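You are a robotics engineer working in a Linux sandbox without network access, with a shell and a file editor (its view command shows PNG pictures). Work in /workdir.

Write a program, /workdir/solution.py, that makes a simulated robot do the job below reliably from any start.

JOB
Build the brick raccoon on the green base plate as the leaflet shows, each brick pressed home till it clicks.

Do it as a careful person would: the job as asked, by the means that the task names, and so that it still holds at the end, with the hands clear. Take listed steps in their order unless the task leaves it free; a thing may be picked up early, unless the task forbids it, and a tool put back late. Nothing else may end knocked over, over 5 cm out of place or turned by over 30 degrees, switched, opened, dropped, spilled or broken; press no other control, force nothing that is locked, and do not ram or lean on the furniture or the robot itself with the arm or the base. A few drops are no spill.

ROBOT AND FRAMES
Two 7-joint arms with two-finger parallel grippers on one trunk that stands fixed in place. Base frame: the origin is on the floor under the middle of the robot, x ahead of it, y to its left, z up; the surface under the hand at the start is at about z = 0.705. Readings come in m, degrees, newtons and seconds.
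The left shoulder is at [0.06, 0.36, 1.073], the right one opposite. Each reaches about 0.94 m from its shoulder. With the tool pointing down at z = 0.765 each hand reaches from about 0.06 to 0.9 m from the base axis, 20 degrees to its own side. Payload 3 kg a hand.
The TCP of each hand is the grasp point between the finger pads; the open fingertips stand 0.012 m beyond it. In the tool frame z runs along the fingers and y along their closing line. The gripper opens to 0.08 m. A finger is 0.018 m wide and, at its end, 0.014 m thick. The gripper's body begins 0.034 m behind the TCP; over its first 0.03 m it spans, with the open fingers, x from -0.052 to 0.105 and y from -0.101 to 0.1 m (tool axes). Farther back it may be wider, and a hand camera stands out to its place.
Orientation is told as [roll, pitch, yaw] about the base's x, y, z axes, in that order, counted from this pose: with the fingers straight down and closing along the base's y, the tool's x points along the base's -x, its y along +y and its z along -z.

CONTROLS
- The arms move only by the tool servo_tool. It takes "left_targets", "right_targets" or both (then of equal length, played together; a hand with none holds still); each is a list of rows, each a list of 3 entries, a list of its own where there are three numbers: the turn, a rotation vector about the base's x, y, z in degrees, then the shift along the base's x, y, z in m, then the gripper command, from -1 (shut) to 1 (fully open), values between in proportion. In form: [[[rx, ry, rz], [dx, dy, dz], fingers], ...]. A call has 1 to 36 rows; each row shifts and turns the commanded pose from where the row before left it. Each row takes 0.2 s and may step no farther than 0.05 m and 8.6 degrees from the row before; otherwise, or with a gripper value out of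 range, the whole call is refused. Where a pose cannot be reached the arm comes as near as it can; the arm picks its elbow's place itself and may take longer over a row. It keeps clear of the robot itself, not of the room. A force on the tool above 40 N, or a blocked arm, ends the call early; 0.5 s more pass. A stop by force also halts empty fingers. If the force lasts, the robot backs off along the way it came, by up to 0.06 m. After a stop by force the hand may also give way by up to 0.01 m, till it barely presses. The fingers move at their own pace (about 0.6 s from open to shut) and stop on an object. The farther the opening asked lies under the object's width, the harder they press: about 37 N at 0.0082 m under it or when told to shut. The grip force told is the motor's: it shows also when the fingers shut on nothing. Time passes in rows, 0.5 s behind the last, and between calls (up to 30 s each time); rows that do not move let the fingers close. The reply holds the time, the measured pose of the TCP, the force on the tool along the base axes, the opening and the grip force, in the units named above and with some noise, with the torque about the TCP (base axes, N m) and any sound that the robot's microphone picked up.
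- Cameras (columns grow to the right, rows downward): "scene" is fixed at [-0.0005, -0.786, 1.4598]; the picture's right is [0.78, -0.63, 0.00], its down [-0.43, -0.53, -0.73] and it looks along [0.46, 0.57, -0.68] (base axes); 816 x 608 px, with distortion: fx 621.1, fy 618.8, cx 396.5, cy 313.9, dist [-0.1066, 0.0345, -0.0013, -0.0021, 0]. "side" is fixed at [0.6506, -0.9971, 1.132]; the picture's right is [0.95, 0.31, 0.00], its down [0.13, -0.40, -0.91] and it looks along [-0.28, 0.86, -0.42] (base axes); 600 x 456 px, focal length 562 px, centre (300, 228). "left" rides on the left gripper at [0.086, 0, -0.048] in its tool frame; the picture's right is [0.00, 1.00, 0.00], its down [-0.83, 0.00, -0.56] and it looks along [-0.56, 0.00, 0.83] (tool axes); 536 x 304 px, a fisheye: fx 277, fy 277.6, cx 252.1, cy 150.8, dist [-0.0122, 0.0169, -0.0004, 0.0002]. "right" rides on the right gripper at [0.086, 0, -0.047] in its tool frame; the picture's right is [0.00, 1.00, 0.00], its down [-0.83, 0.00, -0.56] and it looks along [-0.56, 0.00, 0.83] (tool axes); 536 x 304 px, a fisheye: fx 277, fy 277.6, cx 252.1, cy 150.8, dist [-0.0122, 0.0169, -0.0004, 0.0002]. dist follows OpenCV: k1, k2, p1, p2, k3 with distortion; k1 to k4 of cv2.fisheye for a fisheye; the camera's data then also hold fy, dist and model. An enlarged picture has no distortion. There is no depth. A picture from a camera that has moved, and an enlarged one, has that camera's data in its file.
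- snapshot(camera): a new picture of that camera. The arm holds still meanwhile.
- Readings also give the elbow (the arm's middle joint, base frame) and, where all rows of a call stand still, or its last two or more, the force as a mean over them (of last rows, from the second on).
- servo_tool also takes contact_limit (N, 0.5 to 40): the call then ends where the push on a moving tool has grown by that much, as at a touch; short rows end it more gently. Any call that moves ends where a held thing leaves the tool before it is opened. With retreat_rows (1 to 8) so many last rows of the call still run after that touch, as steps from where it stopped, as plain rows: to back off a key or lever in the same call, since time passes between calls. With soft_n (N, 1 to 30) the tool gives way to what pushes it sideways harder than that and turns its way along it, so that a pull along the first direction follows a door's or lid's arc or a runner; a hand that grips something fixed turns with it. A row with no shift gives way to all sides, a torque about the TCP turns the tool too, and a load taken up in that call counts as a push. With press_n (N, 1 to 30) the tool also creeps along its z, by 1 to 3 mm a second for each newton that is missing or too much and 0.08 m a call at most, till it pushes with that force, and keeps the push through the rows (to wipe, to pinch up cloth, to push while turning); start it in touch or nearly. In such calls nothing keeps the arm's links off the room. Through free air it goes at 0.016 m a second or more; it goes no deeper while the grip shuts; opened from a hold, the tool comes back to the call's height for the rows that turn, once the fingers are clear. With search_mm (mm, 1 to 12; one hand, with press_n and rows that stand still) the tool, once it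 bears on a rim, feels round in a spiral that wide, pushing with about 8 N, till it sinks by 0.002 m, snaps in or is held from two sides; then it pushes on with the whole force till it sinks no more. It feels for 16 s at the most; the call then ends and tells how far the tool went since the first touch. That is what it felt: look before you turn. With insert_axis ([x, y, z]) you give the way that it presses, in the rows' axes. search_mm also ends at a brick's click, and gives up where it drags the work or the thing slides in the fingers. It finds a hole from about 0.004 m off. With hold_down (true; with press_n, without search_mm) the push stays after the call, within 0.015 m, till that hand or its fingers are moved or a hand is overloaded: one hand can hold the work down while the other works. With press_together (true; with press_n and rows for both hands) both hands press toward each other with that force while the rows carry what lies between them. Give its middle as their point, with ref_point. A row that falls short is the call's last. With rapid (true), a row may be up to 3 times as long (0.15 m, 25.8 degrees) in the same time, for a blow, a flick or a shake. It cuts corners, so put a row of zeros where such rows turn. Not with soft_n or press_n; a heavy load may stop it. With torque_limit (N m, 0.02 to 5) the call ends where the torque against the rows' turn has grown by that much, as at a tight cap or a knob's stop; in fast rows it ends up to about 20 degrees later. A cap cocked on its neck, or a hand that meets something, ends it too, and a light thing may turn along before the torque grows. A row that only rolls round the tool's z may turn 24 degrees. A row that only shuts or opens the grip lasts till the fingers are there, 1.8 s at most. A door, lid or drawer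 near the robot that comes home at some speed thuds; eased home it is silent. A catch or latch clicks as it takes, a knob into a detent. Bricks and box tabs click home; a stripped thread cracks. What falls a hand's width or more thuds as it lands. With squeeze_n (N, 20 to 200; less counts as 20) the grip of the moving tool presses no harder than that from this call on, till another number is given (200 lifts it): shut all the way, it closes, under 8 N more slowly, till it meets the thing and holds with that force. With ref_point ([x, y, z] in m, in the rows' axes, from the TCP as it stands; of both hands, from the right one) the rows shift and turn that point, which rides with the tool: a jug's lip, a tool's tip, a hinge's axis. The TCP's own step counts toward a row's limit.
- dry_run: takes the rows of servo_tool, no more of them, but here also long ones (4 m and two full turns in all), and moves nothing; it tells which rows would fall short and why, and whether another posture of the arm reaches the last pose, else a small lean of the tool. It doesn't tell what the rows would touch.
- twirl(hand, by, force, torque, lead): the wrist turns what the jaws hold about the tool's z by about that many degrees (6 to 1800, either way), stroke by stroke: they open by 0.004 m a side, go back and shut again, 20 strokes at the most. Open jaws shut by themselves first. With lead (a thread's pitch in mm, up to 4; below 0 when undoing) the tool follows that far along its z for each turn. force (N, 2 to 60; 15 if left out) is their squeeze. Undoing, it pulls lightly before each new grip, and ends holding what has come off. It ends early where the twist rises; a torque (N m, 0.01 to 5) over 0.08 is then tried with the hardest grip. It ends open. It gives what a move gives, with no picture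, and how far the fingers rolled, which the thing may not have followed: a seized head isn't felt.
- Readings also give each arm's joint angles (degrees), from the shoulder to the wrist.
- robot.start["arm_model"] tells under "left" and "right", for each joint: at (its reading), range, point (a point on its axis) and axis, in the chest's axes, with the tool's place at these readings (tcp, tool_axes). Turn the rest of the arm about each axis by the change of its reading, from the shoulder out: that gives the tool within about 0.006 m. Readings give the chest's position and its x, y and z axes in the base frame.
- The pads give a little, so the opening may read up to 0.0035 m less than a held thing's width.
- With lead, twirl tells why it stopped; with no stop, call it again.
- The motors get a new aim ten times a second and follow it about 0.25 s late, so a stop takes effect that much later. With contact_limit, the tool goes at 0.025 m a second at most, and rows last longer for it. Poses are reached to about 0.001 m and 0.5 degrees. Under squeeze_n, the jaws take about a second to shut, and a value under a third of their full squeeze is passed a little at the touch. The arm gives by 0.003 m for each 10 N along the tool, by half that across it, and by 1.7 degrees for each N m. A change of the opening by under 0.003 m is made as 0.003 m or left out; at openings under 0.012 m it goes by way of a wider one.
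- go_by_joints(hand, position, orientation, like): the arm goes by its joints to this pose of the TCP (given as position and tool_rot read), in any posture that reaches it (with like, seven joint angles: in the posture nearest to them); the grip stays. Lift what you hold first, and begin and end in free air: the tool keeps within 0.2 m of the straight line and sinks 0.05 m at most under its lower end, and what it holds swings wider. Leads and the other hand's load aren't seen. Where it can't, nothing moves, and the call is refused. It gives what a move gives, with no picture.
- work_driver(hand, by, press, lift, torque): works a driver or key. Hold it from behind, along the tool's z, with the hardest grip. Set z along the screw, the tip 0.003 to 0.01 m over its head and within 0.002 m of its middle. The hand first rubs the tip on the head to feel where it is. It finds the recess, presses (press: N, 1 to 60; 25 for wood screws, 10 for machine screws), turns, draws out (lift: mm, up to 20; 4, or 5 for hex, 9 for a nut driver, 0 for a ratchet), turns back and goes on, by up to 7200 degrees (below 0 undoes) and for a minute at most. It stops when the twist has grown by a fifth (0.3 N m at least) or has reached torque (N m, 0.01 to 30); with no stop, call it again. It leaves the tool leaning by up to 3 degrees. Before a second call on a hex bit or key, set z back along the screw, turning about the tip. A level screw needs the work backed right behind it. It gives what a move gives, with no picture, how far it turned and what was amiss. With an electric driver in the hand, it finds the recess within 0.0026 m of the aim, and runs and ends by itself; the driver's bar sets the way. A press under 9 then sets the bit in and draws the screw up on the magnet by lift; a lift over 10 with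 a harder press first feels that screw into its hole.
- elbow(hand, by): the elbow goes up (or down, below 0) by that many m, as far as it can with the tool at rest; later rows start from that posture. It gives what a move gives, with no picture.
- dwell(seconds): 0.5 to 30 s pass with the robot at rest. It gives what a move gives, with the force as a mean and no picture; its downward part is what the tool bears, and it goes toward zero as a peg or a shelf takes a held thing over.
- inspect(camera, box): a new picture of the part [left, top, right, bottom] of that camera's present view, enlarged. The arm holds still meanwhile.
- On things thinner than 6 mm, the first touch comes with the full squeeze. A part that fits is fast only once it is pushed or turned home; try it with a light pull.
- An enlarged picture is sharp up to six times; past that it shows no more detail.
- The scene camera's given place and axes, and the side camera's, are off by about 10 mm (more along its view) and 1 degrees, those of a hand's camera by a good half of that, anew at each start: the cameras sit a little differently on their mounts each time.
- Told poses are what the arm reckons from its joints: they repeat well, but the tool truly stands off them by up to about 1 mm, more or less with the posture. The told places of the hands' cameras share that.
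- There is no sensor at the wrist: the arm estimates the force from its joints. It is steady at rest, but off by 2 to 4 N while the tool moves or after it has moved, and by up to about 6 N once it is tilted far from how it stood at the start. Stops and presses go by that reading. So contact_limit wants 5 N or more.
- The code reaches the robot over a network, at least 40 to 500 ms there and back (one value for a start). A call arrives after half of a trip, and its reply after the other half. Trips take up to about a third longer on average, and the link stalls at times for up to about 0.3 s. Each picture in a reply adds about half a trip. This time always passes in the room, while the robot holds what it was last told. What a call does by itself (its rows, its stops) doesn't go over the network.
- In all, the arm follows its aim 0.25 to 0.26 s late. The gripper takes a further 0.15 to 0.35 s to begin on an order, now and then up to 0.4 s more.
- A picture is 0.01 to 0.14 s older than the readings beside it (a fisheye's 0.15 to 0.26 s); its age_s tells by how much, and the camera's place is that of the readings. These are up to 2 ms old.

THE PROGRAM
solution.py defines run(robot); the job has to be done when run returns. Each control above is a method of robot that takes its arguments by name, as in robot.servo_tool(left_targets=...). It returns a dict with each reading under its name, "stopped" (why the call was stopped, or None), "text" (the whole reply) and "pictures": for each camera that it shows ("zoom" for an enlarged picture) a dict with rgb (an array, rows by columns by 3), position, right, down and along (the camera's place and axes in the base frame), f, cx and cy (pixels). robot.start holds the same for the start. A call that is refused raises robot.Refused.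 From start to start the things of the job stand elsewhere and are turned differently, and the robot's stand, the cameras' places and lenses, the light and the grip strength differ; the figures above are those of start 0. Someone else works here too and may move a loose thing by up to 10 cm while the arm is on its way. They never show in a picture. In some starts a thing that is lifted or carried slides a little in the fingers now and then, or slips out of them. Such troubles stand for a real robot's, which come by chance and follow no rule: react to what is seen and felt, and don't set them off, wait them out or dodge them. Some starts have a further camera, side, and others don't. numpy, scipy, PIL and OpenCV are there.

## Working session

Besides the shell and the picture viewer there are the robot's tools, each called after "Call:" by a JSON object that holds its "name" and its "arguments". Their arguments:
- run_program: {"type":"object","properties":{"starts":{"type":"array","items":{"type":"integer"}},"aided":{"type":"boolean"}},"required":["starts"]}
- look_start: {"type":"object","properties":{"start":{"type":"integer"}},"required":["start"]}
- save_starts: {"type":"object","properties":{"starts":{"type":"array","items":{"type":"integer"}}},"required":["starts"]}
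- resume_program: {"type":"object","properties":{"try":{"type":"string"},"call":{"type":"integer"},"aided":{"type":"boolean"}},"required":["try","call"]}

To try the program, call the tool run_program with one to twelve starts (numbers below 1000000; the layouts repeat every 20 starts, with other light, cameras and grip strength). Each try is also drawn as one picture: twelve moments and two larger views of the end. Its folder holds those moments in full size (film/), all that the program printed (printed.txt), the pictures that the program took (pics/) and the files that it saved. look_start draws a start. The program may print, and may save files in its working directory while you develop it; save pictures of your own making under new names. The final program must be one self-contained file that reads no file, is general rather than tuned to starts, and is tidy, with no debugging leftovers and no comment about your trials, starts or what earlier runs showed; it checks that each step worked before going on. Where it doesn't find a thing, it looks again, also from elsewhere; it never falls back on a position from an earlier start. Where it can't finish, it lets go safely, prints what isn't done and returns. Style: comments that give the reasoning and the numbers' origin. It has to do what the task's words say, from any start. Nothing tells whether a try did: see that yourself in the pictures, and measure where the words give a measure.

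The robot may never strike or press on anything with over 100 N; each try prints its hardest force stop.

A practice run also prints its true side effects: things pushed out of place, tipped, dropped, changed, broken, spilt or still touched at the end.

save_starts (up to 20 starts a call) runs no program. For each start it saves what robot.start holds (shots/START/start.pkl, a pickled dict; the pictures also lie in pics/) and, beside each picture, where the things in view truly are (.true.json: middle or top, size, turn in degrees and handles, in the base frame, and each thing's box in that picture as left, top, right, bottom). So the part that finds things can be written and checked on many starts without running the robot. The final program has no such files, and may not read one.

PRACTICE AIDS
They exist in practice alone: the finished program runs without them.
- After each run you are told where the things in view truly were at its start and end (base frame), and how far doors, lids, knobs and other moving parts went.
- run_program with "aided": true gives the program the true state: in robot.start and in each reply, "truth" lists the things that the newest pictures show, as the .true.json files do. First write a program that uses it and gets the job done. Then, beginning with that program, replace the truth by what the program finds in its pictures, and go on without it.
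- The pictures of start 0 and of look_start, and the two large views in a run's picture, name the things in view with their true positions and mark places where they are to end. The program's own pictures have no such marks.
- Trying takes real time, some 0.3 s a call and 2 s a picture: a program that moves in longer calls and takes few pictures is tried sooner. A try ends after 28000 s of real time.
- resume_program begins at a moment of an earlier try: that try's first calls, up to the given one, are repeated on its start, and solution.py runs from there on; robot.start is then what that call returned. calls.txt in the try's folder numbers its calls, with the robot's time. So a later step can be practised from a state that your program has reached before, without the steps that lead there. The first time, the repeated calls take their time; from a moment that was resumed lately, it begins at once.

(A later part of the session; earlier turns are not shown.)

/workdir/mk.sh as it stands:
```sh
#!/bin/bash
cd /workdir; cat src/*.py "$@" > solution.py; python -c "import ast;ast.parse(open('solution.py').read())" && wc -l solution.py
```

```bash
cd /workdir && ./mk.sh dev/dbg.py && cat dev/sum.py dev/ed.py dev/rp.py dev/dv.py && ls runs
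```

```text
1870 solution.py
# usage: sum.py RUNPREFIX -> digest of each try's log
import sys,re,glob
for d in sorted(glob.glob('/workdir/runs/%s*'%sys.argv[1])):
    t=open(d+'/log.txt').read(); P=re.findall(r'PRESS (\w+) (\w+) (\w+) at \((.*?)\) (.*) drift',t)
    fm=lambda p:max(float(x.split('|')[1]) for x in p[4].split())
    print('==',d.split('/')[-1],'fills',t.count('== FILL'),'clicks',sum(p[0]=='True' for p in P),'blocked',sum(p[1]=='BLOCKED' for p in P),'taken-noclick',sum(p[0]=='False' and p[1]=='taken' for p in P),'shifts',t.count('SHIFT')//2,'elbow',t.count(' elbow '),'|',open(d+'/printed.txt').read().strip()[-300:])
    if len(sys.argv)>2: print('   F',[(p[2],int(fm(p))) for p in P if p[0]=='True'])
    for l in t.split('\n'):
        l=re.sub(r' \| stops so far: \d+, the hardest at \d+ N|stops so far: \d+, the hardest at \d+ N( \| )?','',l)
        if ' elbow ' not in l and re.search(r'pop|thud|LOST|FOUND|pick False|Traceback|Error|stopped|out of reach|track .*None|TIPPED|SEARCH|PRESS False taken|FIRM|REGRIP|-> None|slid|DOUBT|THUMB|HANGING|go_by',l): print('   ',re.sub(' +',' ',l)[:230])
        m=re.search(r'held q (\S+) \[(.*?)\] mm rot \[(.*?)\]',l)
        if m:
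            a=[float(x) for x in m[2].split()]; r=[float(x) for x in m[3].split()]
            if float(m[1])<0.6 or max(map(abs,a))>2.2 or abs(r[1])>1: print('   ',re.sub(' +',' ',l)[:120])
def sub(path,a,b,count=1):
    t=open(path).read(); assert a in t,(path,a[:60]); open(path,'w').write(t.replace(a,b,count))
def between(path,a,b,new):
    t=open(path).read(); i=t.index(a); j=t.index(b,i) if b else len(t); open(path,'w').write(t[:i]+new+t[j:])
A='/workdir/src/40_arm.py'; P='/workdir/src/50_plan.py'; B='/workdir/src/60_build.py'; S='/workdir/src/30_scene.py'; D='/workdir/dev/dbg.py'
# replay helpers: state(run,call) -> builder ; pic(run,call,arm) -> view taken by that call
from dv import *
import os,re
_cwd=os.getcwd(); os.makedirs('/tmp/rp',exist_ok=True); os.chdir('/tmp/rp')
_d=open('/workdir/dev/dbg.py').read(); exec(_d[_d.index('def _restore'):_d.index('def _before')]); exec(_d[_d.index('def _p(T)'):_d.index('def _extra')]); exec(_d[_d.index('def _rel'):_d.index("_wrap(Builder,'calibrate'")])
os.chdir(_cwd)
def state(run,call):
    ns=sorted(int(re.findall(r'(\d+)\.pkl',f)[0]) for f in glob.glob('/workdir/runs/%s/state_*.pkl'%run)); n=max([k for k in ns if k<=call] or ns[:1])
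    return _restore(None,pickle.load(open('/workdir/runs/%s/state_%d.pkl'%(run,n),'rb')))
def picfile(run,call):
    calls=[int(l.split()[0]) for l in open('/workdir/runs/%s/calls.txt'%run) if 'inspect' in l]
    fs=sorted(glob.glob('/workdir/runs/%s/pics/*zoom.png'%run),key=lambda f:int(f.split('/')[-1].split('_')[0]))
    return fs[calls.index(call)-len(calls)]
def pic(run,call,arm,width=0.041):
    v=View(loadpic(picfile(run,call)),arm.correction); T=v.told@inverse(mount(run,arm))
    e=Rotation.from_matrix(T[:3,:3]@FINGERS_DOWN).as_euler('xyz',degrees=True)
    arm.reply=dict(arm.reply); arm.reply[arm.side+'_position']=T[:3,3]; arm.reply[arm.side+'_tool_rot']=e; arm.reply[arm.side+'_grip_width']=width
    return v

def mount(run,arm):
    if hasattr(arm,'mount'): return arm.mount
    d=pickle.load(open('/workdir/shots/%s/start.pkl'%run.split('start')[1],'rb')); r,p,y=d[arm.side+'_tool_rot']
    arm.mount=inverse(tool_pose(d[arm.side+'_position'],y,p,r))@camera_pose(d['pictures'][arm.side]); return arm.mount
rel=_rel; P=_p
def arm_at(b,run,c):
    L=[l for l in open('/workdir/runs/%s/verbose.txt'%run) if int(l[1:].split()[0])<c]
    return b.arms[L[-1].split()[2]=='right']
import sys,glob,pickle,json,time
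sys.path.insert(0,'/workdir/dev')
def load(upto=99):
    src=''.join(open(f).read() for f in sorted(glob.glob('/workdir/src/*.py')) if int(f.split('/')[-1][:2])<=upto)
    open('/tmp/_sol.py','w').write(src)
    return compile(src,'/tmp/_sol.py','exec')
exec(load())
from mont import mont
np.set_printoptions(precision=4,suppress=True,linewidth=160)
def canvas(view,scale=1,gain=1.4):
    im=(255*(view.rgb[...,::-1].clip(0,255)/255)**(1/gain)).astype(np.uint8).copy()
    return cv2.resize(im,None,fx=scale,fy=scale,interpolation=cv2.INTER_CUBIC) if scale!=1 else im
def draw(im,view,model,T,col=(0,0,255),blockers=(),scale=1):
    k=model.seen(T,view,blockers); px=view.project(carry(T,model.points[k]))
    for p in px: cv2.circle(im,tuple(int(v) for v in np.round(((p+.5)*scale-.5)*16)),int(12*scale**.5),col,-1,cv2.LINE_AA,4)
    return im
def loadpic(path):
    p=json.load(open(path.replace('.png','.json'))); p['rgb']=cv2.imread(path)[...,::-1].copy(); return p
002_start0
003_start0
004_start0
005_start0
006_start0
007_start3
008_start3
009_start0
009_start16
010_start1
010_start2
010_start3
010_start4
010_start5
010_start6
010_start7
010_start8
010_start9
011_start0
011_start10
011_start11
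011_start12
011_start13
011_start14
011_start15
011_start16
011_start17
011_start18
011_start19
012_start3
013_start2
014_start2
015_start2
015_start5
016_start2
016_start5
017_start2
018_start2
019_start2
019_start5
020_start0
020_start1
020_start2
020_start3
020_start4
020_start5
021_start106
021_start107
021_start108
021_start109
021_start110
021_start111
022_start108
023_start112
023_start113
023_start114
023_start115
023_start116
023_start117
023_start118
023_start119
024_start116
025_start116
026_start116
027_start116
```

Call:
{"name": "run_program", "arguments": {"starts": [120,121,122,123,124,125,135,137], "aided": false}}

```text
start 120: the program ran to its end; ended at 969 s after 541 calls; force stops 1, the hardest at 40 N; side effects: none; picture: runs/028_start120/film.png
truly, at the start (base frame, m): green base plate middle [0.493, -0.032, 0.71], turned -173.0 degrees; black two-by-three brick middle [0.528, -0.317, 0.722], turned -102.0 degrees; black two-by-three brick middle [0.343, -0.54, 0.717], turned -131.0 degrees; grey two-by-two brick middle [0.479, 0.221, 0.722], turned 87.0 degrees; grey two-by-six brick middle [0.344, -0.103, 0.717], turned -93.0 degrees; black two-by-two brick middle [0.401, 0.326, 0.722], turned 68.0 degrees; grey two-by-two brick middle [0.538, 0.461, 0.717], turned 53.0 degrees; white two-by-two brick middle [0.534, -0.559, 0.717], turned 149.0 degrees; grey two-by-two brick middle [0.528, -0.422, 0.722], turned -105.0 degrees; grey two-by-two brick middle [0.414, -0.14, 0.717], turned 142.0 degrees; grey two-by-two sloped brick middle [0.457, 0.409, 0.717], turned -2.0 degrees; white two-by-two brick middle [0.439, 0.476, 0.717], turned -57.0 degrees; grey two-by-two sloped brick middle [0.466, -0.433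, 0.722], turned -163.0 degrees; black two-by-two sloped brick middle [0.444, -0.351, 0.722], turned 61.0 degrees; white two-by-six brick middle [0.542, 0.191, 0.722], turned -89.0 degrees; black two-by-two brick middle [0.542, -0.374, 0.722], turned 90.0 degrees
truly, at the end (base frame, m): green base plate middle [0.5, -0.033, 0.71], turned -176.0 degrees; black two-by-three brick middle [0.484, -0.026, 0.723], turned -86.0 degrees; black two-by-three brick middle [0.548, -0.022, 0.723], turned -86.0 degrees; grey two-by-two brick middle [0.484, -0.034, 0.762], turned -86.0 degrees; grey two-by-six brick middle [0.516, -0.032, 0.742], turned 4.0 degrees; black two-by-two brick middle [0.485, -0.034, 0.819], turned -86.0 degrees; grey two-by-two brick middle [0.437, -0.037, 0.762], turned 94.0 degrees; white two-by-two brick middle [0.516, -0.032, 0.761], turned -86.0 degrees; grey two-by-two brick middle [0.516, -0.032, 0.819], turned -176.0 degrees; grey two-by-two brick middle [0.437, -0.037, 0.723], turned -86.0 degrees; grey two-by-two sloped brick middle [0.484, -0.034, 0.781], turned -176.0 degrees; white two-by-two brick middle [0.516, -0.032, 0.781], turned 94.0 degrees; grey two-by-two sloped brick middle [0.548, -0.03, 0.781], turned 3.0 degrees; black two-by-two sloped brick middle [0.437, -0.037, 0.781], turned -176.0 degrees; white two-by-six brick middle [0.516, -0.032, 0.8], turned 4.0 degrees; black two-by-two brick middle [0.548, -0.03, 0.819], turned -177.0 degrees
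The raccoon is built; all its bricks have clicked.

start 121: the program ran to its end; ended at 805 s after 481 calls; force stops 0; side effects: none; picture: runs/028_start121/film.png
truly, at the start (base frame, m): green base plate middle [0.648, 0.028, 0.71], turned -74.0 degrees; black two-by-three brick middle [0.64, -0.253, 0.722], turned -91.0 degrees; black two-by-three brick middle [0.5, -0.054, 0.717], turned 29.0 degrees; grey two-by-two brick middle [0.579, 0.271, 0.722], turned 87.0 degrees; grey two-by-six brick middle [0.487, -0.248, 0.722], turned -90.0 degrees; black two-by-two brick middle [0.632, 0.474, 0.717], turned -161.0 degrees; grey two-by-two brick middle [0.655, 0.396, 0.722], turned 97.0 degrees; white two-by-two brick middle [0.649, -0.406, 0.722], turned -102.0 degrees; grey two-by-two brick middle [0.431, -0.167, 0.717], turned -85.0 degrees; grey two-by-two brick middle [0.585, -0.167, 0.722], turned 164.0 degrees; grey two-by-two sloped brick middle [0.566, 0.41, 0.722], turned -148.0 degrees; white two-by-two brick middle [0.577, 0.21, 0.722], turned 89.0 degrees; grey two-by-two sloped brick middle [0.625, -0.102, 0.717], turned -10.0 degrees; black two-by-two sloped brick middle [0.573, -0.309, 0.722], turned 94.0 degrees; white two-by-six brick middle [0.642, 0.241, 0.722], turned -89.0 degrees; black two-by-two brick middle [0.464, -0.516, 0.717], turned -119.0 degrees
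truly, at the end (base frame, m): green base plate middle [0.655, 0.027, 0.71], turned -73.0 degrees; black two-by-three brick middle [0.658, 0.044, 0.723], turned -163.0 degrees; black two-by-three brick middle [0.676, -0.017, 0.723], turned 17.0 degrees; grey two-by-two brick middle [0.65, 0.042, 0.762], turned 107.0 degrees; grey two-by-six brick middle [0.659, 0.011, 0.838], turned -73.0 degrees; black two-by-two brick middle [0.637, 0.088, 0.742], turned -164.0 degrees; grey two-by-two brick middle [0.637, 0.088, 0.761], turned 107.0 degrees; white two-by-two brick middle [0.659, 0.011, 0.781], turned -73.0 degrees; grey two-by-two brick middle [0.669, -0.019, 0.762], turned 17.0 degrees; grey two-by-two brick middle [0.659, 0.011, 0.819], turned -163.0 degrees; grey two-by-two sloped brick middle [0.669, -0.019, 0.781], turned -73.0 degrees; white two-by-two brick middle [0.659, 0.011, 0.762], turned -73.0 degrees; grey two-by-two sloped brick middle [0.65, 0.042, 0.781], turned 107.0 degrees; black two-by-two sloped brick middle [0.669, -0.019, 0.858], turned 107.0 degrees; white two-by-six brick middle [0.659, 0.011, 0.8], turned -73.0 degrees; black two-by-two brick middle [0.669, -0.019, 0.819], turned -73.0 degrees
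The raccoon is built; all its bricks have clicked.

start 122: the program ran to its end; ended at 847 s after 490 calls; force stops 0; side effects: none; picture: runs/028_start122/film.png
truly, at the start (base frame, m): green base plate middle [0.581, -0.023, 0.71], turned -100.0 degrees; black two-by-three brick middle [0.582, -0.302, 0.722], turned -177.0 degrees; black two-by-three brick middle [0.475, -0.088, 0.717], turned 176.0 degrees; grey two-by-two brick middle [0.529, 0.271, 0.722], turned 87.0 degrees; grey two-by-six brick middle [0.461, -0.213, 0.722], turned 89.0 degrees; black two-by-two brick middle [0.433, 0.484, 0.717], turned 154.0 degrees; grey two-by-two brick middle [0.413, 0.069, 0.717], turned 54.0 degrees; white two-by-two brick middle [0.455, -0.314, 0.722], turned 27.0 degrees; grey two-by-two brick middle [0.605, -0.192, 0.722], turned 39.0 degrees; grey two-by-two brick middle [0.388, -0.037, 0.717], turned 89.0 degrees; grey two-by-two sloped brick middle [0.579, 0.409, 0.722], turned -22.0 degrees; white two-by-two brick middle [0.527, 0.21, 0.722], turned 89.0 degrees; grey two-by-two sloped brick middle [0.477, -0.478, 0.717], turned -108.0 degrees; black two-by-two sloped brick middle [0.523, -0.309, 0.722], turned 94.0 degrees; white two-by-six brick middle [0.591, 0.241, 0.722], turned -89.0 degrees; black two-by-two brick middle [0.576, -0.42, 0.722], turned 0.0 degrees
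truly, at the end (base frame, m): green base plate middle [0.586, -0.015, 0.71], turned -100.0 degrees; black two-by-three brick middle [0.575, -0.029, 0.723], turned 170.0 degrees; black two-by-three brick middle [0.586, 0.034, 0.723], turned -10.0 degrees; grey two-by-two brick middle [0.588, 0.001, 0.819], turned -10.0 degrees; grey two-by-six brick middle [0.588, 0.001, 0.742], turned 80.0 degrees; black two-by-two brick middle [0.594, 0.033, 0.819], turned -10.0 degrees; grey two-by-two brick middle [0.575, -0.078, 0.762], turned 80.0 degrees; white two-by-two brick middle [0.588, 0.001, 0.781], turned -10.0 degrees; grey two-by-two brick middle [0.594, 0.033, 0.761], turned -10.0 degrees; grey two-by-two brick middle [0.583, -0.03, 0.761], turned 170.0 degrees; grey two-by-two sloped brick middle [0.583, -0.03, 0.781], turned -100.0 degrees; white two-by-two brick middle [0.588, 0.001, 0.761], turned -10.0 degrees; grey two-by-two sloped brick middle [0.594, 0.033, 0.781], turned 80.0 degrees; black two-by-two sloped brick middle [0.594, 0.033, 0.858], turned -100.0 degrees; white two-by-six brick middle [0.588, 0.001, 0.8], turned -100.0 degrees; black two-by-two brick middle [0.583, -0.03, 0.819], turned -10.0 degrees
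The raccoon is built; all its bricks have clicked.

start 123: the program ran to its end; ended at 1062 s after 676 calls; force stops 0; side effects: none; picture: runs/028_start123/film.png
truly, at the start (base frame, m): green base plate middle [0.691, -0.015, 0.71], turned -140.0 degrees; black two-by-three brick middle [0.66, -0.249, 0.722], turned 86.0 degrees; black two-by-three brick middle [0.536, -0.382, 0.722], turned 31.0 degrees; grey two-by-two brick middle [0.629, 0.271, 0.722], turned 87.0 degrees; grey two-by-six brick middle [0.541, -0.216, 0.722], turned 88.0 degrees; black two-by-two brick middle [0.713, 0.402, 0.722], turned -49.0 degrees; grey two-by-two brick middle [0.559, 0.405, 0.722], turned 12.0 degrees; white two-by-two brick middle [0.603, -0.4, 0.722], turned 83.0 degrees; grey two-by-two brick middle [0.593, -0.196, 0.722], turned -34.0 degrees; grey two-by-two brick middle [0.557, -0.001, 0.717], turned 51.0 degrees; grey two-by-two sloped brick middle [0.654, 0.504, 0.717], turned -163.0 degrees; white two-by-two brick middle [0.527, 0.064, 0.717], turned 20.0 degrees; grey two-by-two sloped brick middle [0.656, -0.189, 0.722], turned -50.0 degrees; black two-by-two sloped brick middle [0.602, -0.312, 0.722], turned 93.0 degrees; white two-by-six brick middle [0.692, 0.241, 0.722], turned -89.0 degrees; black two-by-two brick middle [0.664, -0.388, 0.722], turned -110.0 degrees
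truly, at the end (base frame, m): green base plate middle [0.706, -0.023, 0.71], turned -141.0 degrees; black two-by-three brick middle [0.738, 0.014, 0.723], turned 129.0 degrees; black two-by-three brick middle [0.688, -0.027, 0.723], turned 129.0 degrees; grey two-by-two brick middle [0.743, 0.008, 0.761], turned 39.0 degrees; grey two-by-six brick middle [0.718, -0.013, 0.742], turned 39.0 degrees; black two-by-two brick middle [0.693, -0.033, 0.819], turned -141.0 degrees; grey two-by-two brick middle [0.656, -0.063, 0.762], turned -51.0 degrees; white two-by-two brick middle [0.718, -0.013, 0.781], turned 39.0 degrees; grey two-by-two brick middle [0.693, -0.033, 0.762], turned -51.0 degrees; grey two-by-two brick middle [0.656, -0.063, 0.723], turned 39.0 degrees; grey two-by-two sloped brick middle [0.693, -0.033, 0.781], turned -141.0 degrees; white two-by-two brick middle [0.718, -0.013, 0.762], turned -141.0 degrees; grey two-by-two sloped brick middle [0.743, 0.007, 0.781], turned 39.0 degrees; black two-by-two sloped brick middle [0.694, -0.033, 0.858], turned 39.0 degrees; white two-by-six brick middle [0.718, -0.013, 0.8], turned -141.0 degrees; black two-by-two brick middle [0.656, -0.063, 0.742], turned -141.0 degrees
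The raccoon is built; all its bricks have clicked.

start 124: the program ran to its end; ended at 972 s after 479 calls; force stops 0; side effects: none; picture: runs/028_start124/film.png
truly, at the start (base frame, m): green base plate middle [0.664, -0.032, 0.71], turned -90.0 degrees; black two-by-three brick middle [0.69, -0.253, 0.722], turned -91.0 degrees; black two-by-three brick middle [0.562, -0.356, 0.722], turned -55.0 degrees; grey two-by-two brick middle [0.643, 0.257, 0.722], turned 87.0 degrees; grey two-by-six brick middle [0.561, -0.213, 0.722], turned 89.0 degrees; black two-by-two brick middle [0.498, 0.471, 0.717], turned -79.0 degrees; grey two-by-two brick middle [0.713, 0.488, 0.717], turned 9.0 degrees; white two-by-two brick middle [0.489, -0.452, 0.717], turned 32.0 degrees; grey two-by-two brick middle [0.685, -0.178, 0.722], turned 106.0 degrees; grey two-by-two brick middle [0.714, -0.399, 0.722], turned 54.0 degrees; grey two-by-two sloped brick middle [0.482, 0.229, 0.717], turned 24.0 degrees; white two-by-two brick middle [0.552, -0.065, 0.717], turned 67.0 degrees; grey two-by-two sloped brick middle [0.639, -0.51, 0.717], turned -28.0 degrees; black two-by-two sloped brick middle [0.621, -0.32, 0.722], turned -99.0 degrees; white two-by-six brick middle [0.706, 0.227, 0.722], turned -89.0 degrees; black two-by-two brick middle [0.692, -0.324, 0.722], turned 90.0 degrees
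truly, at the end (base frame, m): green base plate middle [0.673, -0.031, 0.71], turned -91.0 degrees; black two-by-three brick middle [0.666, 0.017, 0.723], turned 179.0 degrees; black two-by-three brick middle [0.664, -0.047, 0.723], turned 179.0 degrees; grey two-by-two brick middle [0.673, 0.017, 0.761], turned 89.0 degrees; grey two-by-six brick middle [0.673, -0.015, 0.742], turned 89.0 degrees; black two-by-two brick middle [0.673, 0.017, 0.819], turned 179.0 degrees; grey two-by-two brick middle [0.672, -0.095, 0.762], turned -91.0 degrees; white two-by-two brick middle [0.673, -0.015, 0.781], turned -1.0 degrees; grey two-by-two brick middle [0.672, -0.095, 0.723], turned 89.0 degrees; grey two-by-two brick middle [0.672, -0.047, 0.761], turned 89.0 degrees; grey two-by-two sloped brick middle [0.673, 0.017, 0.781], turned 89.0 degrees; white two-by-two brick middle [0.673, -0.015, 0.761], turned -1.0 degrees; grey two-by-two sloped brick middle [0.672, -0.047, 0.781], turned -91.0 degrees; black two-by-two sloped brick middle [0.672, -0.095, 0.781], turned -91.0 degrees; white two-by-six brick middle [0.673, -0.015, 0.8], turned -91.0 degrees; black two-by-two brick middle [0.672, -0.047, 0.819], turned 179.0 degrees
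The raccoon is built; all its bricks have clicked.

start 125: the program ran to its end; ended at 794 s after 148 calls; force stops 0; side effects: none; picture: runs/028_start125/film.png
truly, at the start (base frame, m): green base plate middle [0.543, -0.053, 0.71], turned -156.0 degrees; black two-by-three brick middle [0.54, -0.303, 0.722], turned -91.0 degrees; black two-by-three brick middle [0.414, -0.369, 0.722], turned 91.0 degrees; grey two-by-two brick middle [0.479, 0.221, 0.722], turned 87.0 degrees; grey two-by-six brick middle [0.375, -0.011, 0.717], turned 120.0 degrees; black two-by-two brick middle [0.454, 0.471, 0.717], turned -123.0 degrees; grey two-by-two brick middle [0.393, 0.443, 0.717], turned -52.0 degrees; white two-by-two brick middle [0.433, -0.553, 0.717], turned 10.0 degrees; grey two-by-two brick middle [0.472, -0.231, 0.722], turned -87.0 degrees; grey two-by-two brick middle [0.397, -0.141, 0.717], turned 149.0 degrees; grey two-by-two sloped brick middle [0.47, 0.343, 0.722], turned 135.0 degrees; white two-by-two brick middle [0.558, 0.273, 0.722], turned -103.0 degrees; grey two-by-two sloped brick middle [0.536, -0.461, 0.722], turned 48.0 degrees; black two-by-two sloped brick middle [0.473, -0.359, 0.722], turned 94.0 degrees; white two-by-six brick middle [0.542, 0.191, 0.722], turned -89.0 degrees; black two-by-two brick middle [0.502, -0.167, 0.717], turned 50.0 degrees
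truly, at the end (base frame, m): green base plate middle [0.543, -0.052, 0.71], turned -156.0 degrees; black two-by-three brick middle [0.584, -0.026, 0.723], turned -66.0 degrees; black two-by-three brick middle [0.522, -0.058, 0.727], turned 113.0 degrees; grey two-by-two brick middle [0.479, 0.221, 0.722], turned 87.0 degrees; grey two-by-six brick middle [0.375, -0.011, 0.717], turned 120.0 degrees; black two-by-two brick middle [0.454, 0.471, 0.717], turned -123.0 degrees; grey two-by-two brick middle [0.393, 0.443, 0.717], turned -52.0 degrees; white two-by-two brick middle [0.433, -0.553, 0.717], turned 10.0 degrees; grey two-by-two brick middle [0.472, -0.231, 0.722], turned -87.0 degrees; grey two-by-two brick middle [0.397, -0.141, 0.717], turned 149.0 degrees; grey two-by-two sloped brick middle [0.47, 0.343, 0.722], turned 135.0 degrees; white two-by-two brick middle [0.558, 0.273, 0.722], turned -103.0 degrees; grey two-by-two sloped brick middle [0.536, -0.461, 0.722], turned 48.0 degrees; black two-by-two sloped brick middle [0.473, -0.359, 0.722], turned 94.0 degrees; white two-by-six brick middle [0.542, 0.191, 0.722], turned -89.0 degrees; black two-by-two brick middle [0.502, -0.167, 0.717], turned 50.0 degrees
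Not finished: no brick within reach for step 2: black 2x3 at stud +1.
Not built: step 2: black 2x3 at stud +1.
Not built: step 2: grey 2x2 at stud +4.
Not built: step 3: grey 2x6 at stud -1.
Not built: step 3: black 2x2 at stud +4.
Not built: step 4: white 2x2 at stud -1.
Not built: step 4: grey 2x2 at stud -3.
Not built: step 4: grey 2x2 at stud +1.
Not built: step 4: grey 2x2 at stud +4.
Not built: step 5: white 2x2 at stud -1.
Not built: step 5: grey slope at stud -3.
Not built: step 5: grey slope at stud +1.
Not built: step 5: black slope at stud +4.
Not built: step 6: white 2x6 at stud -1.
Not built: step 7: grey 2x2 at stud -1.
Not built: step 7: black 2x2 at stud -3.
Not built: step 7: black 2x2 at stud +1.
Not built: step 8: grey 2x6 at stud -1.
Not built: step 9: black slope at stud -3.
Not built: step 9: black slope at stud +1.

start 135: the program ran to its end; ended at 889 s after 504 calls; force stops 0; side effects: none; picture: runs/028_start135/film.png
truly, at the start (base frame, m): green base plate middle [0.522, 0.06, 0.71], turned 77.0 degrees; black two-by-three brick middle [0.535, -0.274, 0.722], turned 81.0 degrees; black two-by-three brick middle [0.563, -0.361, 0.722], turned -155.0 degrees; grey two-by-two brick middle [0.479, 0.321, 0.722], turned 87.0 degrees; grey two-by-six brick middle [0.39, 0.076, 0.717], turned 180.0 degrees; black two-by-two brick middle [0.537, 0.569, 0.717], turned -104.0 degrees; grey two-by-two brick middle [0.438, 0.439, 0.722], turned 175.0 degrees; white two-by-two brick middle [0.389, -0.273, 0.722], turned 141.0 degrees; grey two-by-two brick middle [0.394, -0.445, 0.717], turned -98.0 degrees; grey two-by-two brick middle [0.503, -0.125, 0.722], turned -54.0 degrees; grey two-by-two sloped brick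 middle [0.366, 0.53, 0.717], turned 8.0 degrees; white two-by-two brick middle [0.329, 0.434, 0.717], turned -171.0 degrees; grey two-by-two sloped brick middle [0.496, -0.449, 0.717], turned -42.0 degrees; black two-by-two sloped brick middle [0.473, -0.259, 0.722], turned 94.0 degrees; white two-by-six brick middle [0.542, 0.291, 0.722], turned -89.0 degrees; black two-by-two brick middle [0.444, -0.144, 0.722], turned -121.0 degrees
truly, at the end (base frame, m): green base plate middle [0.526, 0.061, 0.71], turned 76.0 degrees; black two-by-three brick middle [0.522, 0.012, 0.723], turned 166.0 degrees; black two-by-three brick middle [0.538, 0.074, 0.723], turned -14.0 degrees; grey two-by-two brick middle [0.542, 0.123, 0.723], turned 76.0 degrees; grey two-by-six brick middle [0.522, 0.045, 0.742], turned 76.0 degrees; black two-by-two brick middle [0.542, 0.123, 0.742], turned 75.0 degrees; grey two-by-two brick middle [0.53, 0.076, 0.762], turned 166.0 degrees; white two-by-two brick middle [0.522, 0.045, 0.781], turned 166.0 degrees; grey two-by-two brick middle [0.542, 0.122, 0.762], turned -105.0 degrees; grey two-by-two brick middle [0.523, 0.045, 0.819], turned -15.0 degrees; grey two-by-two sloped brick middle [0.53, 0.076, 0.781], turned 75.0 degrees; white two-by-two brick middle [0.522, 0.045, 0.761], turned 76.0 degrees; grey two-by-two sloped brick middle [0.514, 0.014, 0.781], turned -104.0 degrees; black two-by-two sloped brick middle [0.542, 0.122, 0.781], turned 75.0 degrees; white two-by-six brick middle [0.522, 0.045, 0.8], turned -105.0 degrees; black two-by-two brick middle [0.514, 0.014, 0.819], turned -105.0 degrees
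The raccoon is built; all its bricks have clicked.

start 137: the program ran to its end; ended at 981 s after 531 calls; force stops 0; side effects: none; picture: runs/028_start137/film.png
truly, at the start (base frame, m): green base plate middle [0.602, -0.022, 0.71], turned -68.0 degrees; black two-by-three brick middle [0.59, -0.253, 0.722], turned -91.0 degrees; black two-by-three brick middle [0.399, -0.488, 0.717], turned -86.0 degrees; grey two-by-two brick middle [0.529, 0.271, 0.722], turned 87.0 degrees; grey two-by-six brick middle [0.486, -0.179, 0.722], turned 22.0 degrees; black two-by-two brick middle [0.579, 0.517, 0.717], turned -102.0 degrees; grey two-by-two brick middle [0.481, 0.391, 0.722], turned -9.0 degrees; white two-by-two brick middle [0.602, -0.386, 0.722], turned 56.0 degrees; grey two-by-two brick middle [0.401, -0.03, 0.717], turned -160.0 degrees; grey two-by-two brick middle [0.438, 0.049, 0.717], turned -28.0 degrees; grey two-by-two sloped brick middle [0.501, 0.202, 0.722], turned 167.0 degrees; white two-by-two brick middle [0.389, 0.137, 0.717], turned -163.0 degrees; grey two-by-two sloped brick middle [0.481, -0.41, 0.722], turned 115.0 degrees; black two-by-two sloped brick middle [0.517, -0.326, 0.722], turned -29.0 degrees; white two-by-six brick middle [0.591, 0.241, 0.722], turned -89.0 degrees; black two-by-two brick middle [0.478, -0.007, 0.717], turned 169.0 degrees
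truly, at the end (base frame, m): green base plate middle [0.609, -0.02, 0.71], turned -69.0 degrees; black two-by-three brick middle [0.584, 0.022, 0.723], turned -159.0 degrees; black two-by-three brick middle [0.607, -0.038, 0.723], turned -159.0 degrees; grey two-by-two brick middle [0.603, -0.005, 0.819], turned 21.0 degrees; grey two-by-six brick middle [0.603, -0.005, 0.839], turned 111.0 degrees; black two-by-two brick middle [0.615, -0.035, 0.819], turned 111.0 degrees; grey two-by-two brick middle [0.631, -0.08, 0.762], turned 21.0 degrees; white two-by-two brick middle [0.603, -0.005, 0.762], turned 21.0 degrees; grey two-by-two brick middle [0.592, 0.025, 0.762], turned -69.0 degrees; grey two-by-two brick middle [0.631, -0.08, 0.723], turned 21.0 degrees; grey two-by-two sloped brick middle [0.592, 0.025, 0.781], turned 111.0 degrees; white two-by-two brick middle [0.603, -0.005, 0.781], turned 111.0 degrees; grey two-by-two sloped brick middle [0.615, -0.035, 0.781], turned -69.0 degrees; black two-by-two sloped brick middle [0.631, -0.08, 0.781], turned -69.0 degrees; white two-by-six brick middle [0.603, -0.005, 0.8], turned -69.0 degrees; black two-by-two brick middle [0.631, -0.08, 0.742], turned -159.0 degrees
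The raccoon is built; all its bricks have clicked.
```

```bash
cd /workdir && python dev/sum.py 028 | grep -v "THUMB.*False" | cut -c1-260 | head -90; cat dev/show.sh
```

```text
== 028_start120 fills 20 clicks 20 blocked 2 taken-noclick 0 shifts 2 elbow 21 | The raccoon is built; all its bricks have clicked.
    [197 361s] pick False w 0.0405
    [201 371s] SEARCH done, missing 0
    [236 450s] held q 0.79 [-0.38 0.69 5.91] mm rot [-0.01 0. 0.01] cpu 0.3
    [241 458s] REGRIP put aside
    [295 563s] held q 0.58 [ 0.39 0.35 -0.98] mm rot [-0. 0. 0.01] cpu 0.3
    [482 870s] servo left 2 {} pos [0.5179, -0.0301, 0.8433] F [0.6, 1.8, 2.1] w 0.0311 heard: click | stopped in row 2 (left hand): the force on the tool passed its limit at 40 N (the readings are from after the stop); the commanded 
    [517 929s] servo left 2 {'contact_limit': 8} pos [0.4261, 0.149, 0.7261] F [0.7, 0.9, -1.5] w 0.0308 stopped in row 2 (left hand): the force on the tool changed by as much as was asked; the commanded pose now lies on the row's lin
== 028_start121 fills 20 clicks 20 blocked 0 taken-noclick 0 shifts 1 elbow 6 | The raccoon is built; all its bricks have clicked.
    [45 108s] pick False w 0.0405
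    [49 114s] SEARCH done, missing 0
    [317 553s] held q 0.58 [ 1.27 0.12 -0.31] mm rot [ 0. -0. -0.01] cpu 0.3
== 028_start122 fills 20 clicks 20 blocked 1 taken-noclick 0 shifts 0 elbow 12 | The raccoon is built; all its bricks have clicked.
    [171 317s] held q 0.91 [ 0.53 -0.04 7.25] mm rot [-0. 25.81 -0. ] cpu 0.3
    [174 322s] held q 0.82 [ 2.88 -0.31 -7.03] mm rot [ -0. -26.39 -0.01] cpu 0.2
    [175 325s] servo right 5 {'contact_limit': 8} pos [0.4921, -0.0033, 0.7365] F [-1.6, 0.6, -2.3] w 0.0307 stopped in row 4 (right hand): the force on the tool changed by as much as was asked; the commanded pose now lies on the row'
    [177 327s] REGRIP put aside
== 028_start123 fills 20 clicks 20 blocked 0 taken-noclick 14 shifts 1 elbow 11 | The raccoon is built; all its bricks have clicked.
    [424 744s] PRESS False taken 2x6 at (-0.0 0.1) 3.5|8 3.4|12 3.3|14 3.2|17 3.1|20 3.0|23 3.0|25 2.8|29 2.7|30 2.3|32 2.3|33 2.2|6 2.2|1 drift (-0.3 0.4)
    [439 763s] PRESS False taken None at (0.7 -0.1) 2.1|4 2.1|7 2.1|10 2.0|13 2.0|17 1.5|20 0.3|20 0.3|24 0.3|28 0.4|3 0.4|1 drift (0.9 0.2)
    [452 778s] PRESS False taken None at (0.2 0.3) 1.5|2 1.5|7 1.4|10 1.4|13 1.4|16 0.1|17 -0.2|19 -0.2|23 -0.2|27 -0.1|0 0.0|-0 drift (0.0 1.9)
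    [469 798s] PRESS False taken None at (0.5 0.1) 0.6|1 0.1|4 0.2|7 0.1|10 -0.2|13 -0.2|17 -0.2|20 -0.2|23 -0.2|26 -0.2|28 -0.2|30 -0.2|32 -0.3|33 -0.1|1 0.1|0 drift (1.3 0.9)
    [482 813s] PRESS False taken None at (0.1 0.9) 0.1|1 0.0|4 0.0|7 -0.1|11 -0.1|15 -0.1|18 -0.2|20 -0.2|24 -0.2|27 0.0|1 0.0|1 drift (0.1 0.5)
    [496 830s] PRESS False taken None at (0.4 0.3) 0.0|-1 0.0|3 0.0|6 0.0|9 -0.1|13 -0.1|17 -0.1|19 -0.1|22 -0.1|25 -0.1|30 0.0|-0 -0.2|-0 drift (1.8 0.2)
    [512 848s] PRESS False taken None at (0.6 0.4) -0.1|0 -0.3|4 -0.3|7 -0.4|9 -0.4|14 -0.4|17 -0.4|20 -0.4|22 -0.4|26 -0.4|30 -0.4|32 -0.4|33 -0.2|3 -0.2|1 drift (0.7 0.4)
    [527 866s] PRESS False taken None at (0.3 0.3) 0.2|0 0.2|4 0.1|7 -0.2|10 -0.2|12 -0.2|16 -0.2|19 -0.2|22 -0.2|25 -0.2|28 -0.1|1 -0.1|1 drift (0.6 0.2)
    [541 882s] PRESS False taken None at (0.5 0.6) -0.2|1 -0.1|4 -0.2|7 -0.3|10 -0.3|14 -0.3|17 -0.3|20 -0.3|22 -0.4|26 -0.4|30 -0.2|0 -0.2|0 drift (0.5 0.3)
    [558 902s] PRESS False taken None at (0.4 0.7) -0.1|0 -0.2|4 -0.3|6 -0.3|9 -0.3|12 -0.3|17 -0.3|19 -0.3|22 -0.3|25 -0.4|27 -0.4|31 -0.4|33 -0.4|34 -0.2|0 -0.2|0 drift (0.2 0.6)
    [572 918s] PRESS False taken None at (0.4 0.9) -0.2|1 -0.3|4 -0.3|7 -0.3|10 -0.3|12 -0.4|17 -0.3|19 -0.4|23 -0.4|25 -0.4|28 -0.2|1 -0.2|0 drift (0.4 0.6)
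    [585 934s] PRESS False taken None at (0.4 0.7) -0.2|1 -0.2|4 -0.2|7 -0.3|10 -0.3|14 -0.3|17 -0.3|20 -0.3|23 -0.3|26 -0.2|1 -0.2|1 drift (0.4 0.5)
    [602 953s] PRESS False taken None at (-0.1 0.6) 0.4|0 -0.2|3 -0.2|6 -0.3|9 -0.3|13 -0.3|17 -0.3|19 -0.3|22 -0.3|25 -0.3|28 -0.3|31 -0.3|32 -0.3|34 -0.2|0 -0.2|0 drift (-0.0 0.1)
    [603 954s] finish True joined 17 built 18 DOUBT
    [616 970s] PRESS False taken None at (0.3 0.6) -0.4|0 -0.4|4 -0.5|7 -0.5|9 -0.5|12 -0.5|16 -0.5|19 -0.6|22 -0.6|25 -0.6|28 -0.4|2 -0.4|3 drift (0.5 0.5)
    [630 986s] THUMB step 8: grey 2x6 at stud -1 True
    [630 986s] FIRM done 18 18
== 028_start124 fills 20 clicks 20 blocked 1 taken-noclick 0 shifts 1 elbow 9 | The raccoon is built; all its bricks have clicked.
== 028_start125 fills 2 clicks 1 blocked 0 taken-noclick 0 shifts 0 elbow 3 | at stud +4.
Not built: step 6: white 2x6 at stud -1.
Not built: step 7: grey 2x2 at stud -1.
Not built: step 7: black 2x2 at stud -3.
Not built: step 7: black 2x2 at stud +1.
Not built: step 8: grey 2x6 at stud -1.
Not built: step 9: black slope at stud -3.
Not built: step 9: black slope at stud +1.
    [42 131s] SEARCH done, missing 0
    [74 209s] servo right 13 {} pos [0.5253, -0.0527, 0.7612] F [-1.5, 0.3, 0.6] w 0.0 stopped in row 13 (right hand): the held thing left the tool; the commanded pose is now the measured one
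    [100 381s] SEARCH done, missing 1
    [100 381s] LOST handled
    [100 381s] PLAN step 2: black 2x3 at stud +1 -> None cpu 0.0
    [123 589s] SEARCH done, missing 1
    [123 589s] PLAN step 2: black 2x3 at stud +1 -> None cpu 0.0
    [147 789s] SEARCH done, missing 1
    [147 789s] PLAN step 2: black 2x3 at stud +1 -> None cpu 0.0
== 028_start135 fills 20 clicks 20 blocked 1 taken-noclick 0 shifts 1 elbow 17 | The raccoon is built; all its bricks have clicked.
    [44 110s] held q 0.77 [0.24 0.58 2.99] mm rot [-0. -0. 0.02] cpu 0.3
    [63 140s] held q 0.90 [1.36 0.87 0.6 ] mm rot [ 0. -3.49 0.02] cpu 0.3
    [64 143s] servo right 2 {'contact_limit': 8} pos [0.5488, -0.1544, 0.7324] F [-1.4, -1.5, 0.9] w 0.0468 stopped in row 2 (right hand): the force on the tool changed by as much as was asked; the commanded pose now lies on the row's
    [93 208s] go_by_joints {'hand': 'left', 'position': [0.42, 0.4993, 1.05], 'orientation': [-0.3, -0.1, -0.1], 'like': [-21, -27, 0, 149, 0, 58, -21]} [-21, -27, 0, 149, 0, 57, -21] [0.4198, 0.4993, 1.0504] 
    [176 352s] go_by_joints {'hand': 'left', 'position': [0.4197, 0.501, 1.0505], 'orientation': [0.0, -0.1, -0.1], 'like': [-21, -27, 0, 149, 0, 58, -21]} [-21, -27, 0, 149, 0, 57, -21] [0.4198, 0.5011, 1.0506] 
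    [245 467s] held q 0.81 [0.61 0.8 3.41] mm rot [-0. 0. 0.01] cpu 0.3
    [250 477s] REGRIP put aside
== 028_start137 fills 20 clicks 20 blocked 0 taken-noclick 5 shifts 0 elbow 11 | The raccoon is built; all its bricks have clicked.
    [45 122s] held q 0.86 [-0.08 0.18 3.19] mm rot [-0. -0. 0.01] cpu 0.3
    [218 442s] held q 0.87 [-0.55 0.06 2.29] mm rot [-0.01 0. 0.04] cpu 0.3
    [423 811s] PRESS False taken 2x6 at (0.2 -0.1) 3.4|7 3.1|11 3.1|15 2.9|18 2.9|24 2.9|27 2.8|29 2.7|31 2.7|32 2.6|34 2.5|7 2.5|4 drift (-0.0 -0.4)
    [437 830s] PRESS False taken None at (0.1 1.1) 2.0|6 2.0|10 2.0|15 2.0|18 2.0|22 0.3|23 0.3|27 0.3|29 0.5|6 0.5|3 drift (0.2 0.5)
    [449 847s] PRESS False taken None at (0.2 -0.6) 2.2|5 2.3|8 2.3|13 2.1|16 1.1|18 -0.2|20 -0.3|24 -0.3|27 -0.2|1 -0.2|1 drift (0.3 -0.1)
    [464 867s] PRESS False taken None at (-0.0 -1.0) -0.1|3 -0.2|6 -0.2|9 -0.2|13 -0.2|18 -0.2|22 -0.3|25 -0.3|29 -0.4|31 -0.5|32 -0.5|36 -0.4|4 -0.3|4 drift (-0.1 -0.5)
    [477 884s] PRESS False taken None at (-0.5 -0.6) -0.3|2 -0.4|5 -0.5|8 -0.5|12 -0.3|18 -0.3|21 -0.3|24 -0.4|27 -0.4|29 -0.3|2 -0.3|1 drift (-0.1 -0.6)
    [487 898s] THUMB step 8: grey 2x6 at stud -1 True
#!/bin/bash
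cd /workdir; awk -F'[][ ]' -v a=$2 -v b=$3 '$2>=a && $2<=b' runs/$1/log.txt runs/$1/verbose.txt | sort -s -t'[' -k2,2n | sed -e 's/  */ /g' -e 's/ cpu [0-9.]*//' -e "s/{'pushing': True}/P/" -e 's/ w 0.03.. True//' | cut -c1-${4:-200}
```

```bash
cd /workdir && grep -n "FILL step 2: black 2x3 at stud +1" -A60 runs/028_start125/log.txt | cut -c1-260 | head -90
```

```text
30:[68 193s] == FILL step 2: black 2x3 at stud +1
31-[68 193s] PLAN step 2: black 2x3 at stud +1 -> ('right', 'black', '2x3', '(0.4145 -0.3697 0.7096 y91.3)', 'grip', [0.0, 0.0, 19.5], 'open 41', 'cost 0.0', 'slot') cpu 0.0
32-[70 198s]   notice [('black', '2x3', 0.92, 0.25), ('black', 'slope', 0.89, 0.26)] patches 0 missing 0 cpu 1.4
33-[70 198s] PLAN step 2: black 2x3 at stud +1 -> ('right', 'black', '2x3', '(0.4142 -0.3695 0.7093 y91.4)', 'grip', [0.0, 0.0, 19.5], 'open 41', 'cost 0.0', 'slot') cpu 0.0
34-[73 206s]   pick True w 0.031
35-[74 209s]   servo right 13 {} pos [0.5253, -0.0527, 0.7612] F [-1.5, 0.3, 0.6] w 0.0 stopped in row 13 (right hand): the held thing left the tool; the commanded pose is now the measured one
36-[76 214s]   track {} ('q 0.80', '(0.5431 -0.0527 0.7049 y-156.4)', 'tilt', [0.09, -0.06], 'last 0.71') cpu 1.2
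37-[76 214s]   notice [('black', '2x2', 0.77, 0.27)] patches 3 missing 1 cpu 7.2
38-[78 225s]   track {} ('q 0.79', '(0.5431 -0.0523 0.7050 y-156.4)', 'tilt', [0.11, 0.01], 'last 0.75') cpu 1.0
39-[78 225s]   notice [] patches 4 missing 1 cpu 6.2
40-[80 235s]   track {} ('q 0.76', '(0.5433 -0.0527 0.7047 y-156.4)', 'tilt', [0.05, -0.01], 'last 0.68') cpu 1.0
41-[80 235s]   notice [('black', '2x2', 0.84, 0.25), ('grey', '2x6', 0.84, 0.68), ('grey', '2x2', 0.77, 0.7)] patches 7 missing 1 cpu 16.5
42-[82 257s]   notice [('black', '2x2', 0.82, 0.25), ('black', '2x2', 0.8, 0.24), ('grey', '2x2', 0.8, 0.71)] patches 3 missing 1 cpu 5.7
43-[84 265s]   notice [('black', '2x2', 0.84, 0.2), ('grey', '2x2', 0.77, 0.66), ('black', '2x2', 0.77, 0.23), ('grey', '2x2', 0.75, 0.84)] patches 9 missing 1 cpu 16.8
44-[86 287s]    elbow {'hand': 'right', 'by': 0.2} [-13, -27, -7, 149, -4, 58, -17] [0.4207, -0.4994, 1.0499] right hand out of reach, approached as far as the arm can: row 1
45-[88 290s]   notice [('black', 'slope', 0.9, 0.26), ('white', '2x6', 0.85, 1.25), ('white', '2x2', 0.82, 1.29), ('grey', '2x2', 0.81, 0.75), ('black', 'slope', 0.8, 0.25), ('grey', 'slope', 0.7, 0.77)] patches 8 missing 1 cpu 18.0
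46-[90 311s]   notice [('white', '2x6', 0.84, 1.26), ('grey', '2x6', 0.81, 0.74), ('black', 'slope', 0.81, 0.24), ('grey', '2x2', 0.77, 0.78), ('white', '2x2', 0.76, 1.27), ('grey', 'slope', 0.74, 0.79)] patches 8 missing 1 cpu 18.4
47-[93 336s]   notice [('white', '2x2', 0.93, 1.22), ('grey', 'slope', 0.74, 0.8)] patches 0 missing 1 cpu 1.9
48-[95 340s]   notice [('white', '2x2', 0.86, 1.18), ('grey', 'slope', 0.68, 0.81)] patches 5 missing 1 cpu 7.6
49-[98 353s]   notice [('black', '2x2', 0.81, 0.31)] patches 19 missing 1 cpu 25.0
50-[100 381s]   notice [('black', '2x2', 0.8, 0.27)] patches 23 missing 1 cpu 30.3
51-[100 381s] SEARCH done, missing 1
52-[100 381s] LOST handled
53-[100 381s] PLAN step 2: black 2x3 at stud +1 -> None cpu 0.0
54-[102 416s]   track {} ('q 0.74', '(0.5426 -0.0514 0.7046 y-156.2)', 'tilt', [0.03, 0.01], 'last 0.66') cpu 1.1
55-[102 416s]   notice [('grey', '2x6', 0.82, 0.7), ('black', '2x2', 0.78, 0.26), ('grey', '2x2', 0.75, 0.73)] patches 6 missing 1 cpu 14.3
56-[104 435s]   notice [('white', '2x6', 0.81, 1.26), ('grey', '2x6', 0.81, 0.74), ('black', 'slope', 0.78, 0.24), ('white', '2x2', 0.77, 1.26), ('grey', '2x2', 0.76, 0.78), ('grey', 'slope', 0.72, 0.79)] patches 7 missing 1 cpu 17.2
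57-[106 456s]   notice [('black', '2x2', 0.78, 0.27)] patches 20 missing 1 cpu 24.9
58-[109 486s]   notice [('black', '2x2', 0.83, 0.21), ('black', '2x2', 0.77, 0.23), ('grey', '2x2', 0.76, 0.67), ('grey', '2x2', 0.75, 0.84)] patches 7 missing 1 cpu 14.9
59-[111 505s]   notice [('white', '2x2', 0.85, 1.18), ('grey', 'slope', 0.65, 0.81)] patches 6 missing 1 cpu 8.6
60-[113 519s]   track {} ('q 0.79', '(0.5431 -0.0525 0.7051 y-156.4)', 'tilt', [0.1, -0.01], 'last 0.76') cpu 1.1
61-[113 519s]   notice [] patches 4 missing 1 cpu 6.3
62-[116 534s]   notice [('black', 'slope', 0.89, 0.26), ('white', '2x6', 0.86, 1.25), ('white', '2x2', 0.84, 1.29), ('grey', '2x2', 0.83, 0.76), ('black', 'slope', 0.78, 0.26), ('grey', 'slope', 0.71, 0.78)] patches 8 missing 1 cpu 17.5
63-[118 555s]   notice [('black', '2x2', 0.81, 0.31)] patches 14 missing 1 cpu 18.8
64-[121 580s]   notice [('black', '2x2', 0.81, 0.24), ('black', '2x2', 0.8, 0.24), ('grey', '2x2', 0.79, 0.69)] patches 3 missing 1 cpu 5.7
65-[123 589s]   notice [('white', '2x2', 0.92, 1.23), ('grey', 'slope', 0.72, 0.79)] patches 1 missing 1 cpu 3.1
66-[123 589s] SEARCH done, missing 1
67-[123 589s] PLAN step 2: black 2x3 at stud +1 -> None cpu 0.0
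68-[125 598s]   track {} ('q 0.77', '(0.5433 -0.0524 0.7047 y-156.4)', 'tilt', [0.05, 0.0], 'last 0.70') cpu 1.0
69-[125 598s]   notice [('grey', '2x6', 0.85, 0.69), ('black', '2x2', 0.83, 0.26), ('grey', '2x2', 0.77, 0.73)] patches 8 missing 1 cpu 17.0
70-[128 624s]   notice [('white', '2x6', 0.82, 1.25), ('grey', '2x6', 0.82, 0.74), ('black', 'slope', 0.8, 0.24), ('white', '2x2', 0.77, 1.27), ('grey', '2x2', 0.76, 0.78), ('grey', 'slope', 0.74, 0.78)] patches 7 missing 1 cpu 17.8
71-[130 645s]   notice [('black', '2x2', 0.78, 0.27)] patches 22 missing 1 cpu 31.2
72-[133 680s]   notice [('black', '2x2', 0.84, 0.21), ('grey', '2x2', 0.78, 0.66), ('black', '2x2', 0.76, 0.23), ('grey', '2x2', 0.75, 0.84)] patches 9 missing 1 cpu 19.1
73-[135 703s]   notice [('white', '2x2', 0.85, 1.19), ('grey', 'slope', 0.66, 0.81)] patches 5 missing 1 cpu 7.8
74-[137 716s]   track {} ('q 0.79', '(0.5432 -0.0525 0.7050 y-156.4)', 'tilt', [0.1, -0.0], 'last 0.74') cpu 1.2
75-[137 716s]   notice [] patches 4 missing 1 cpu 5.7
76-[140 731s]   notice [('black', 'slope', 0.89, 0.26), ('white', '2x6', 0.85, 1.24), ('white', '2x2', 0.85, 1.29), ('grey', '2x2', 0.82, 0.76), ('black', 'slope', 0.79, 0.26), ('grey', 'slope', 0.69, 0.76)] patches 8 missing 1 cpu 20.0
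77-[142 755s]   notice [('black', '2x2', 0.82, 0.31)] patches 15 missing 1 cpu 19.8
78-[145 780s]   notice [('black', '2x2', 0.82, 0.25), ('black', '2x2', 0.8, 0.24), ('grey', '2x2', 0.8, 0.7)] patches 3 missing 1 cpu 5.5
79-[147 789s]   notice [('white', '2x2', 0.93, 1.23), ('grey', 'slope', 0.72, 0.8)] patches 0 missing 1 cpu 1.9
80-[147 789s] SEARCH done, missing 1
81-[147 789s] PLAN step 2: black 2x3 at stud +1 -> None cpu 0.0
```

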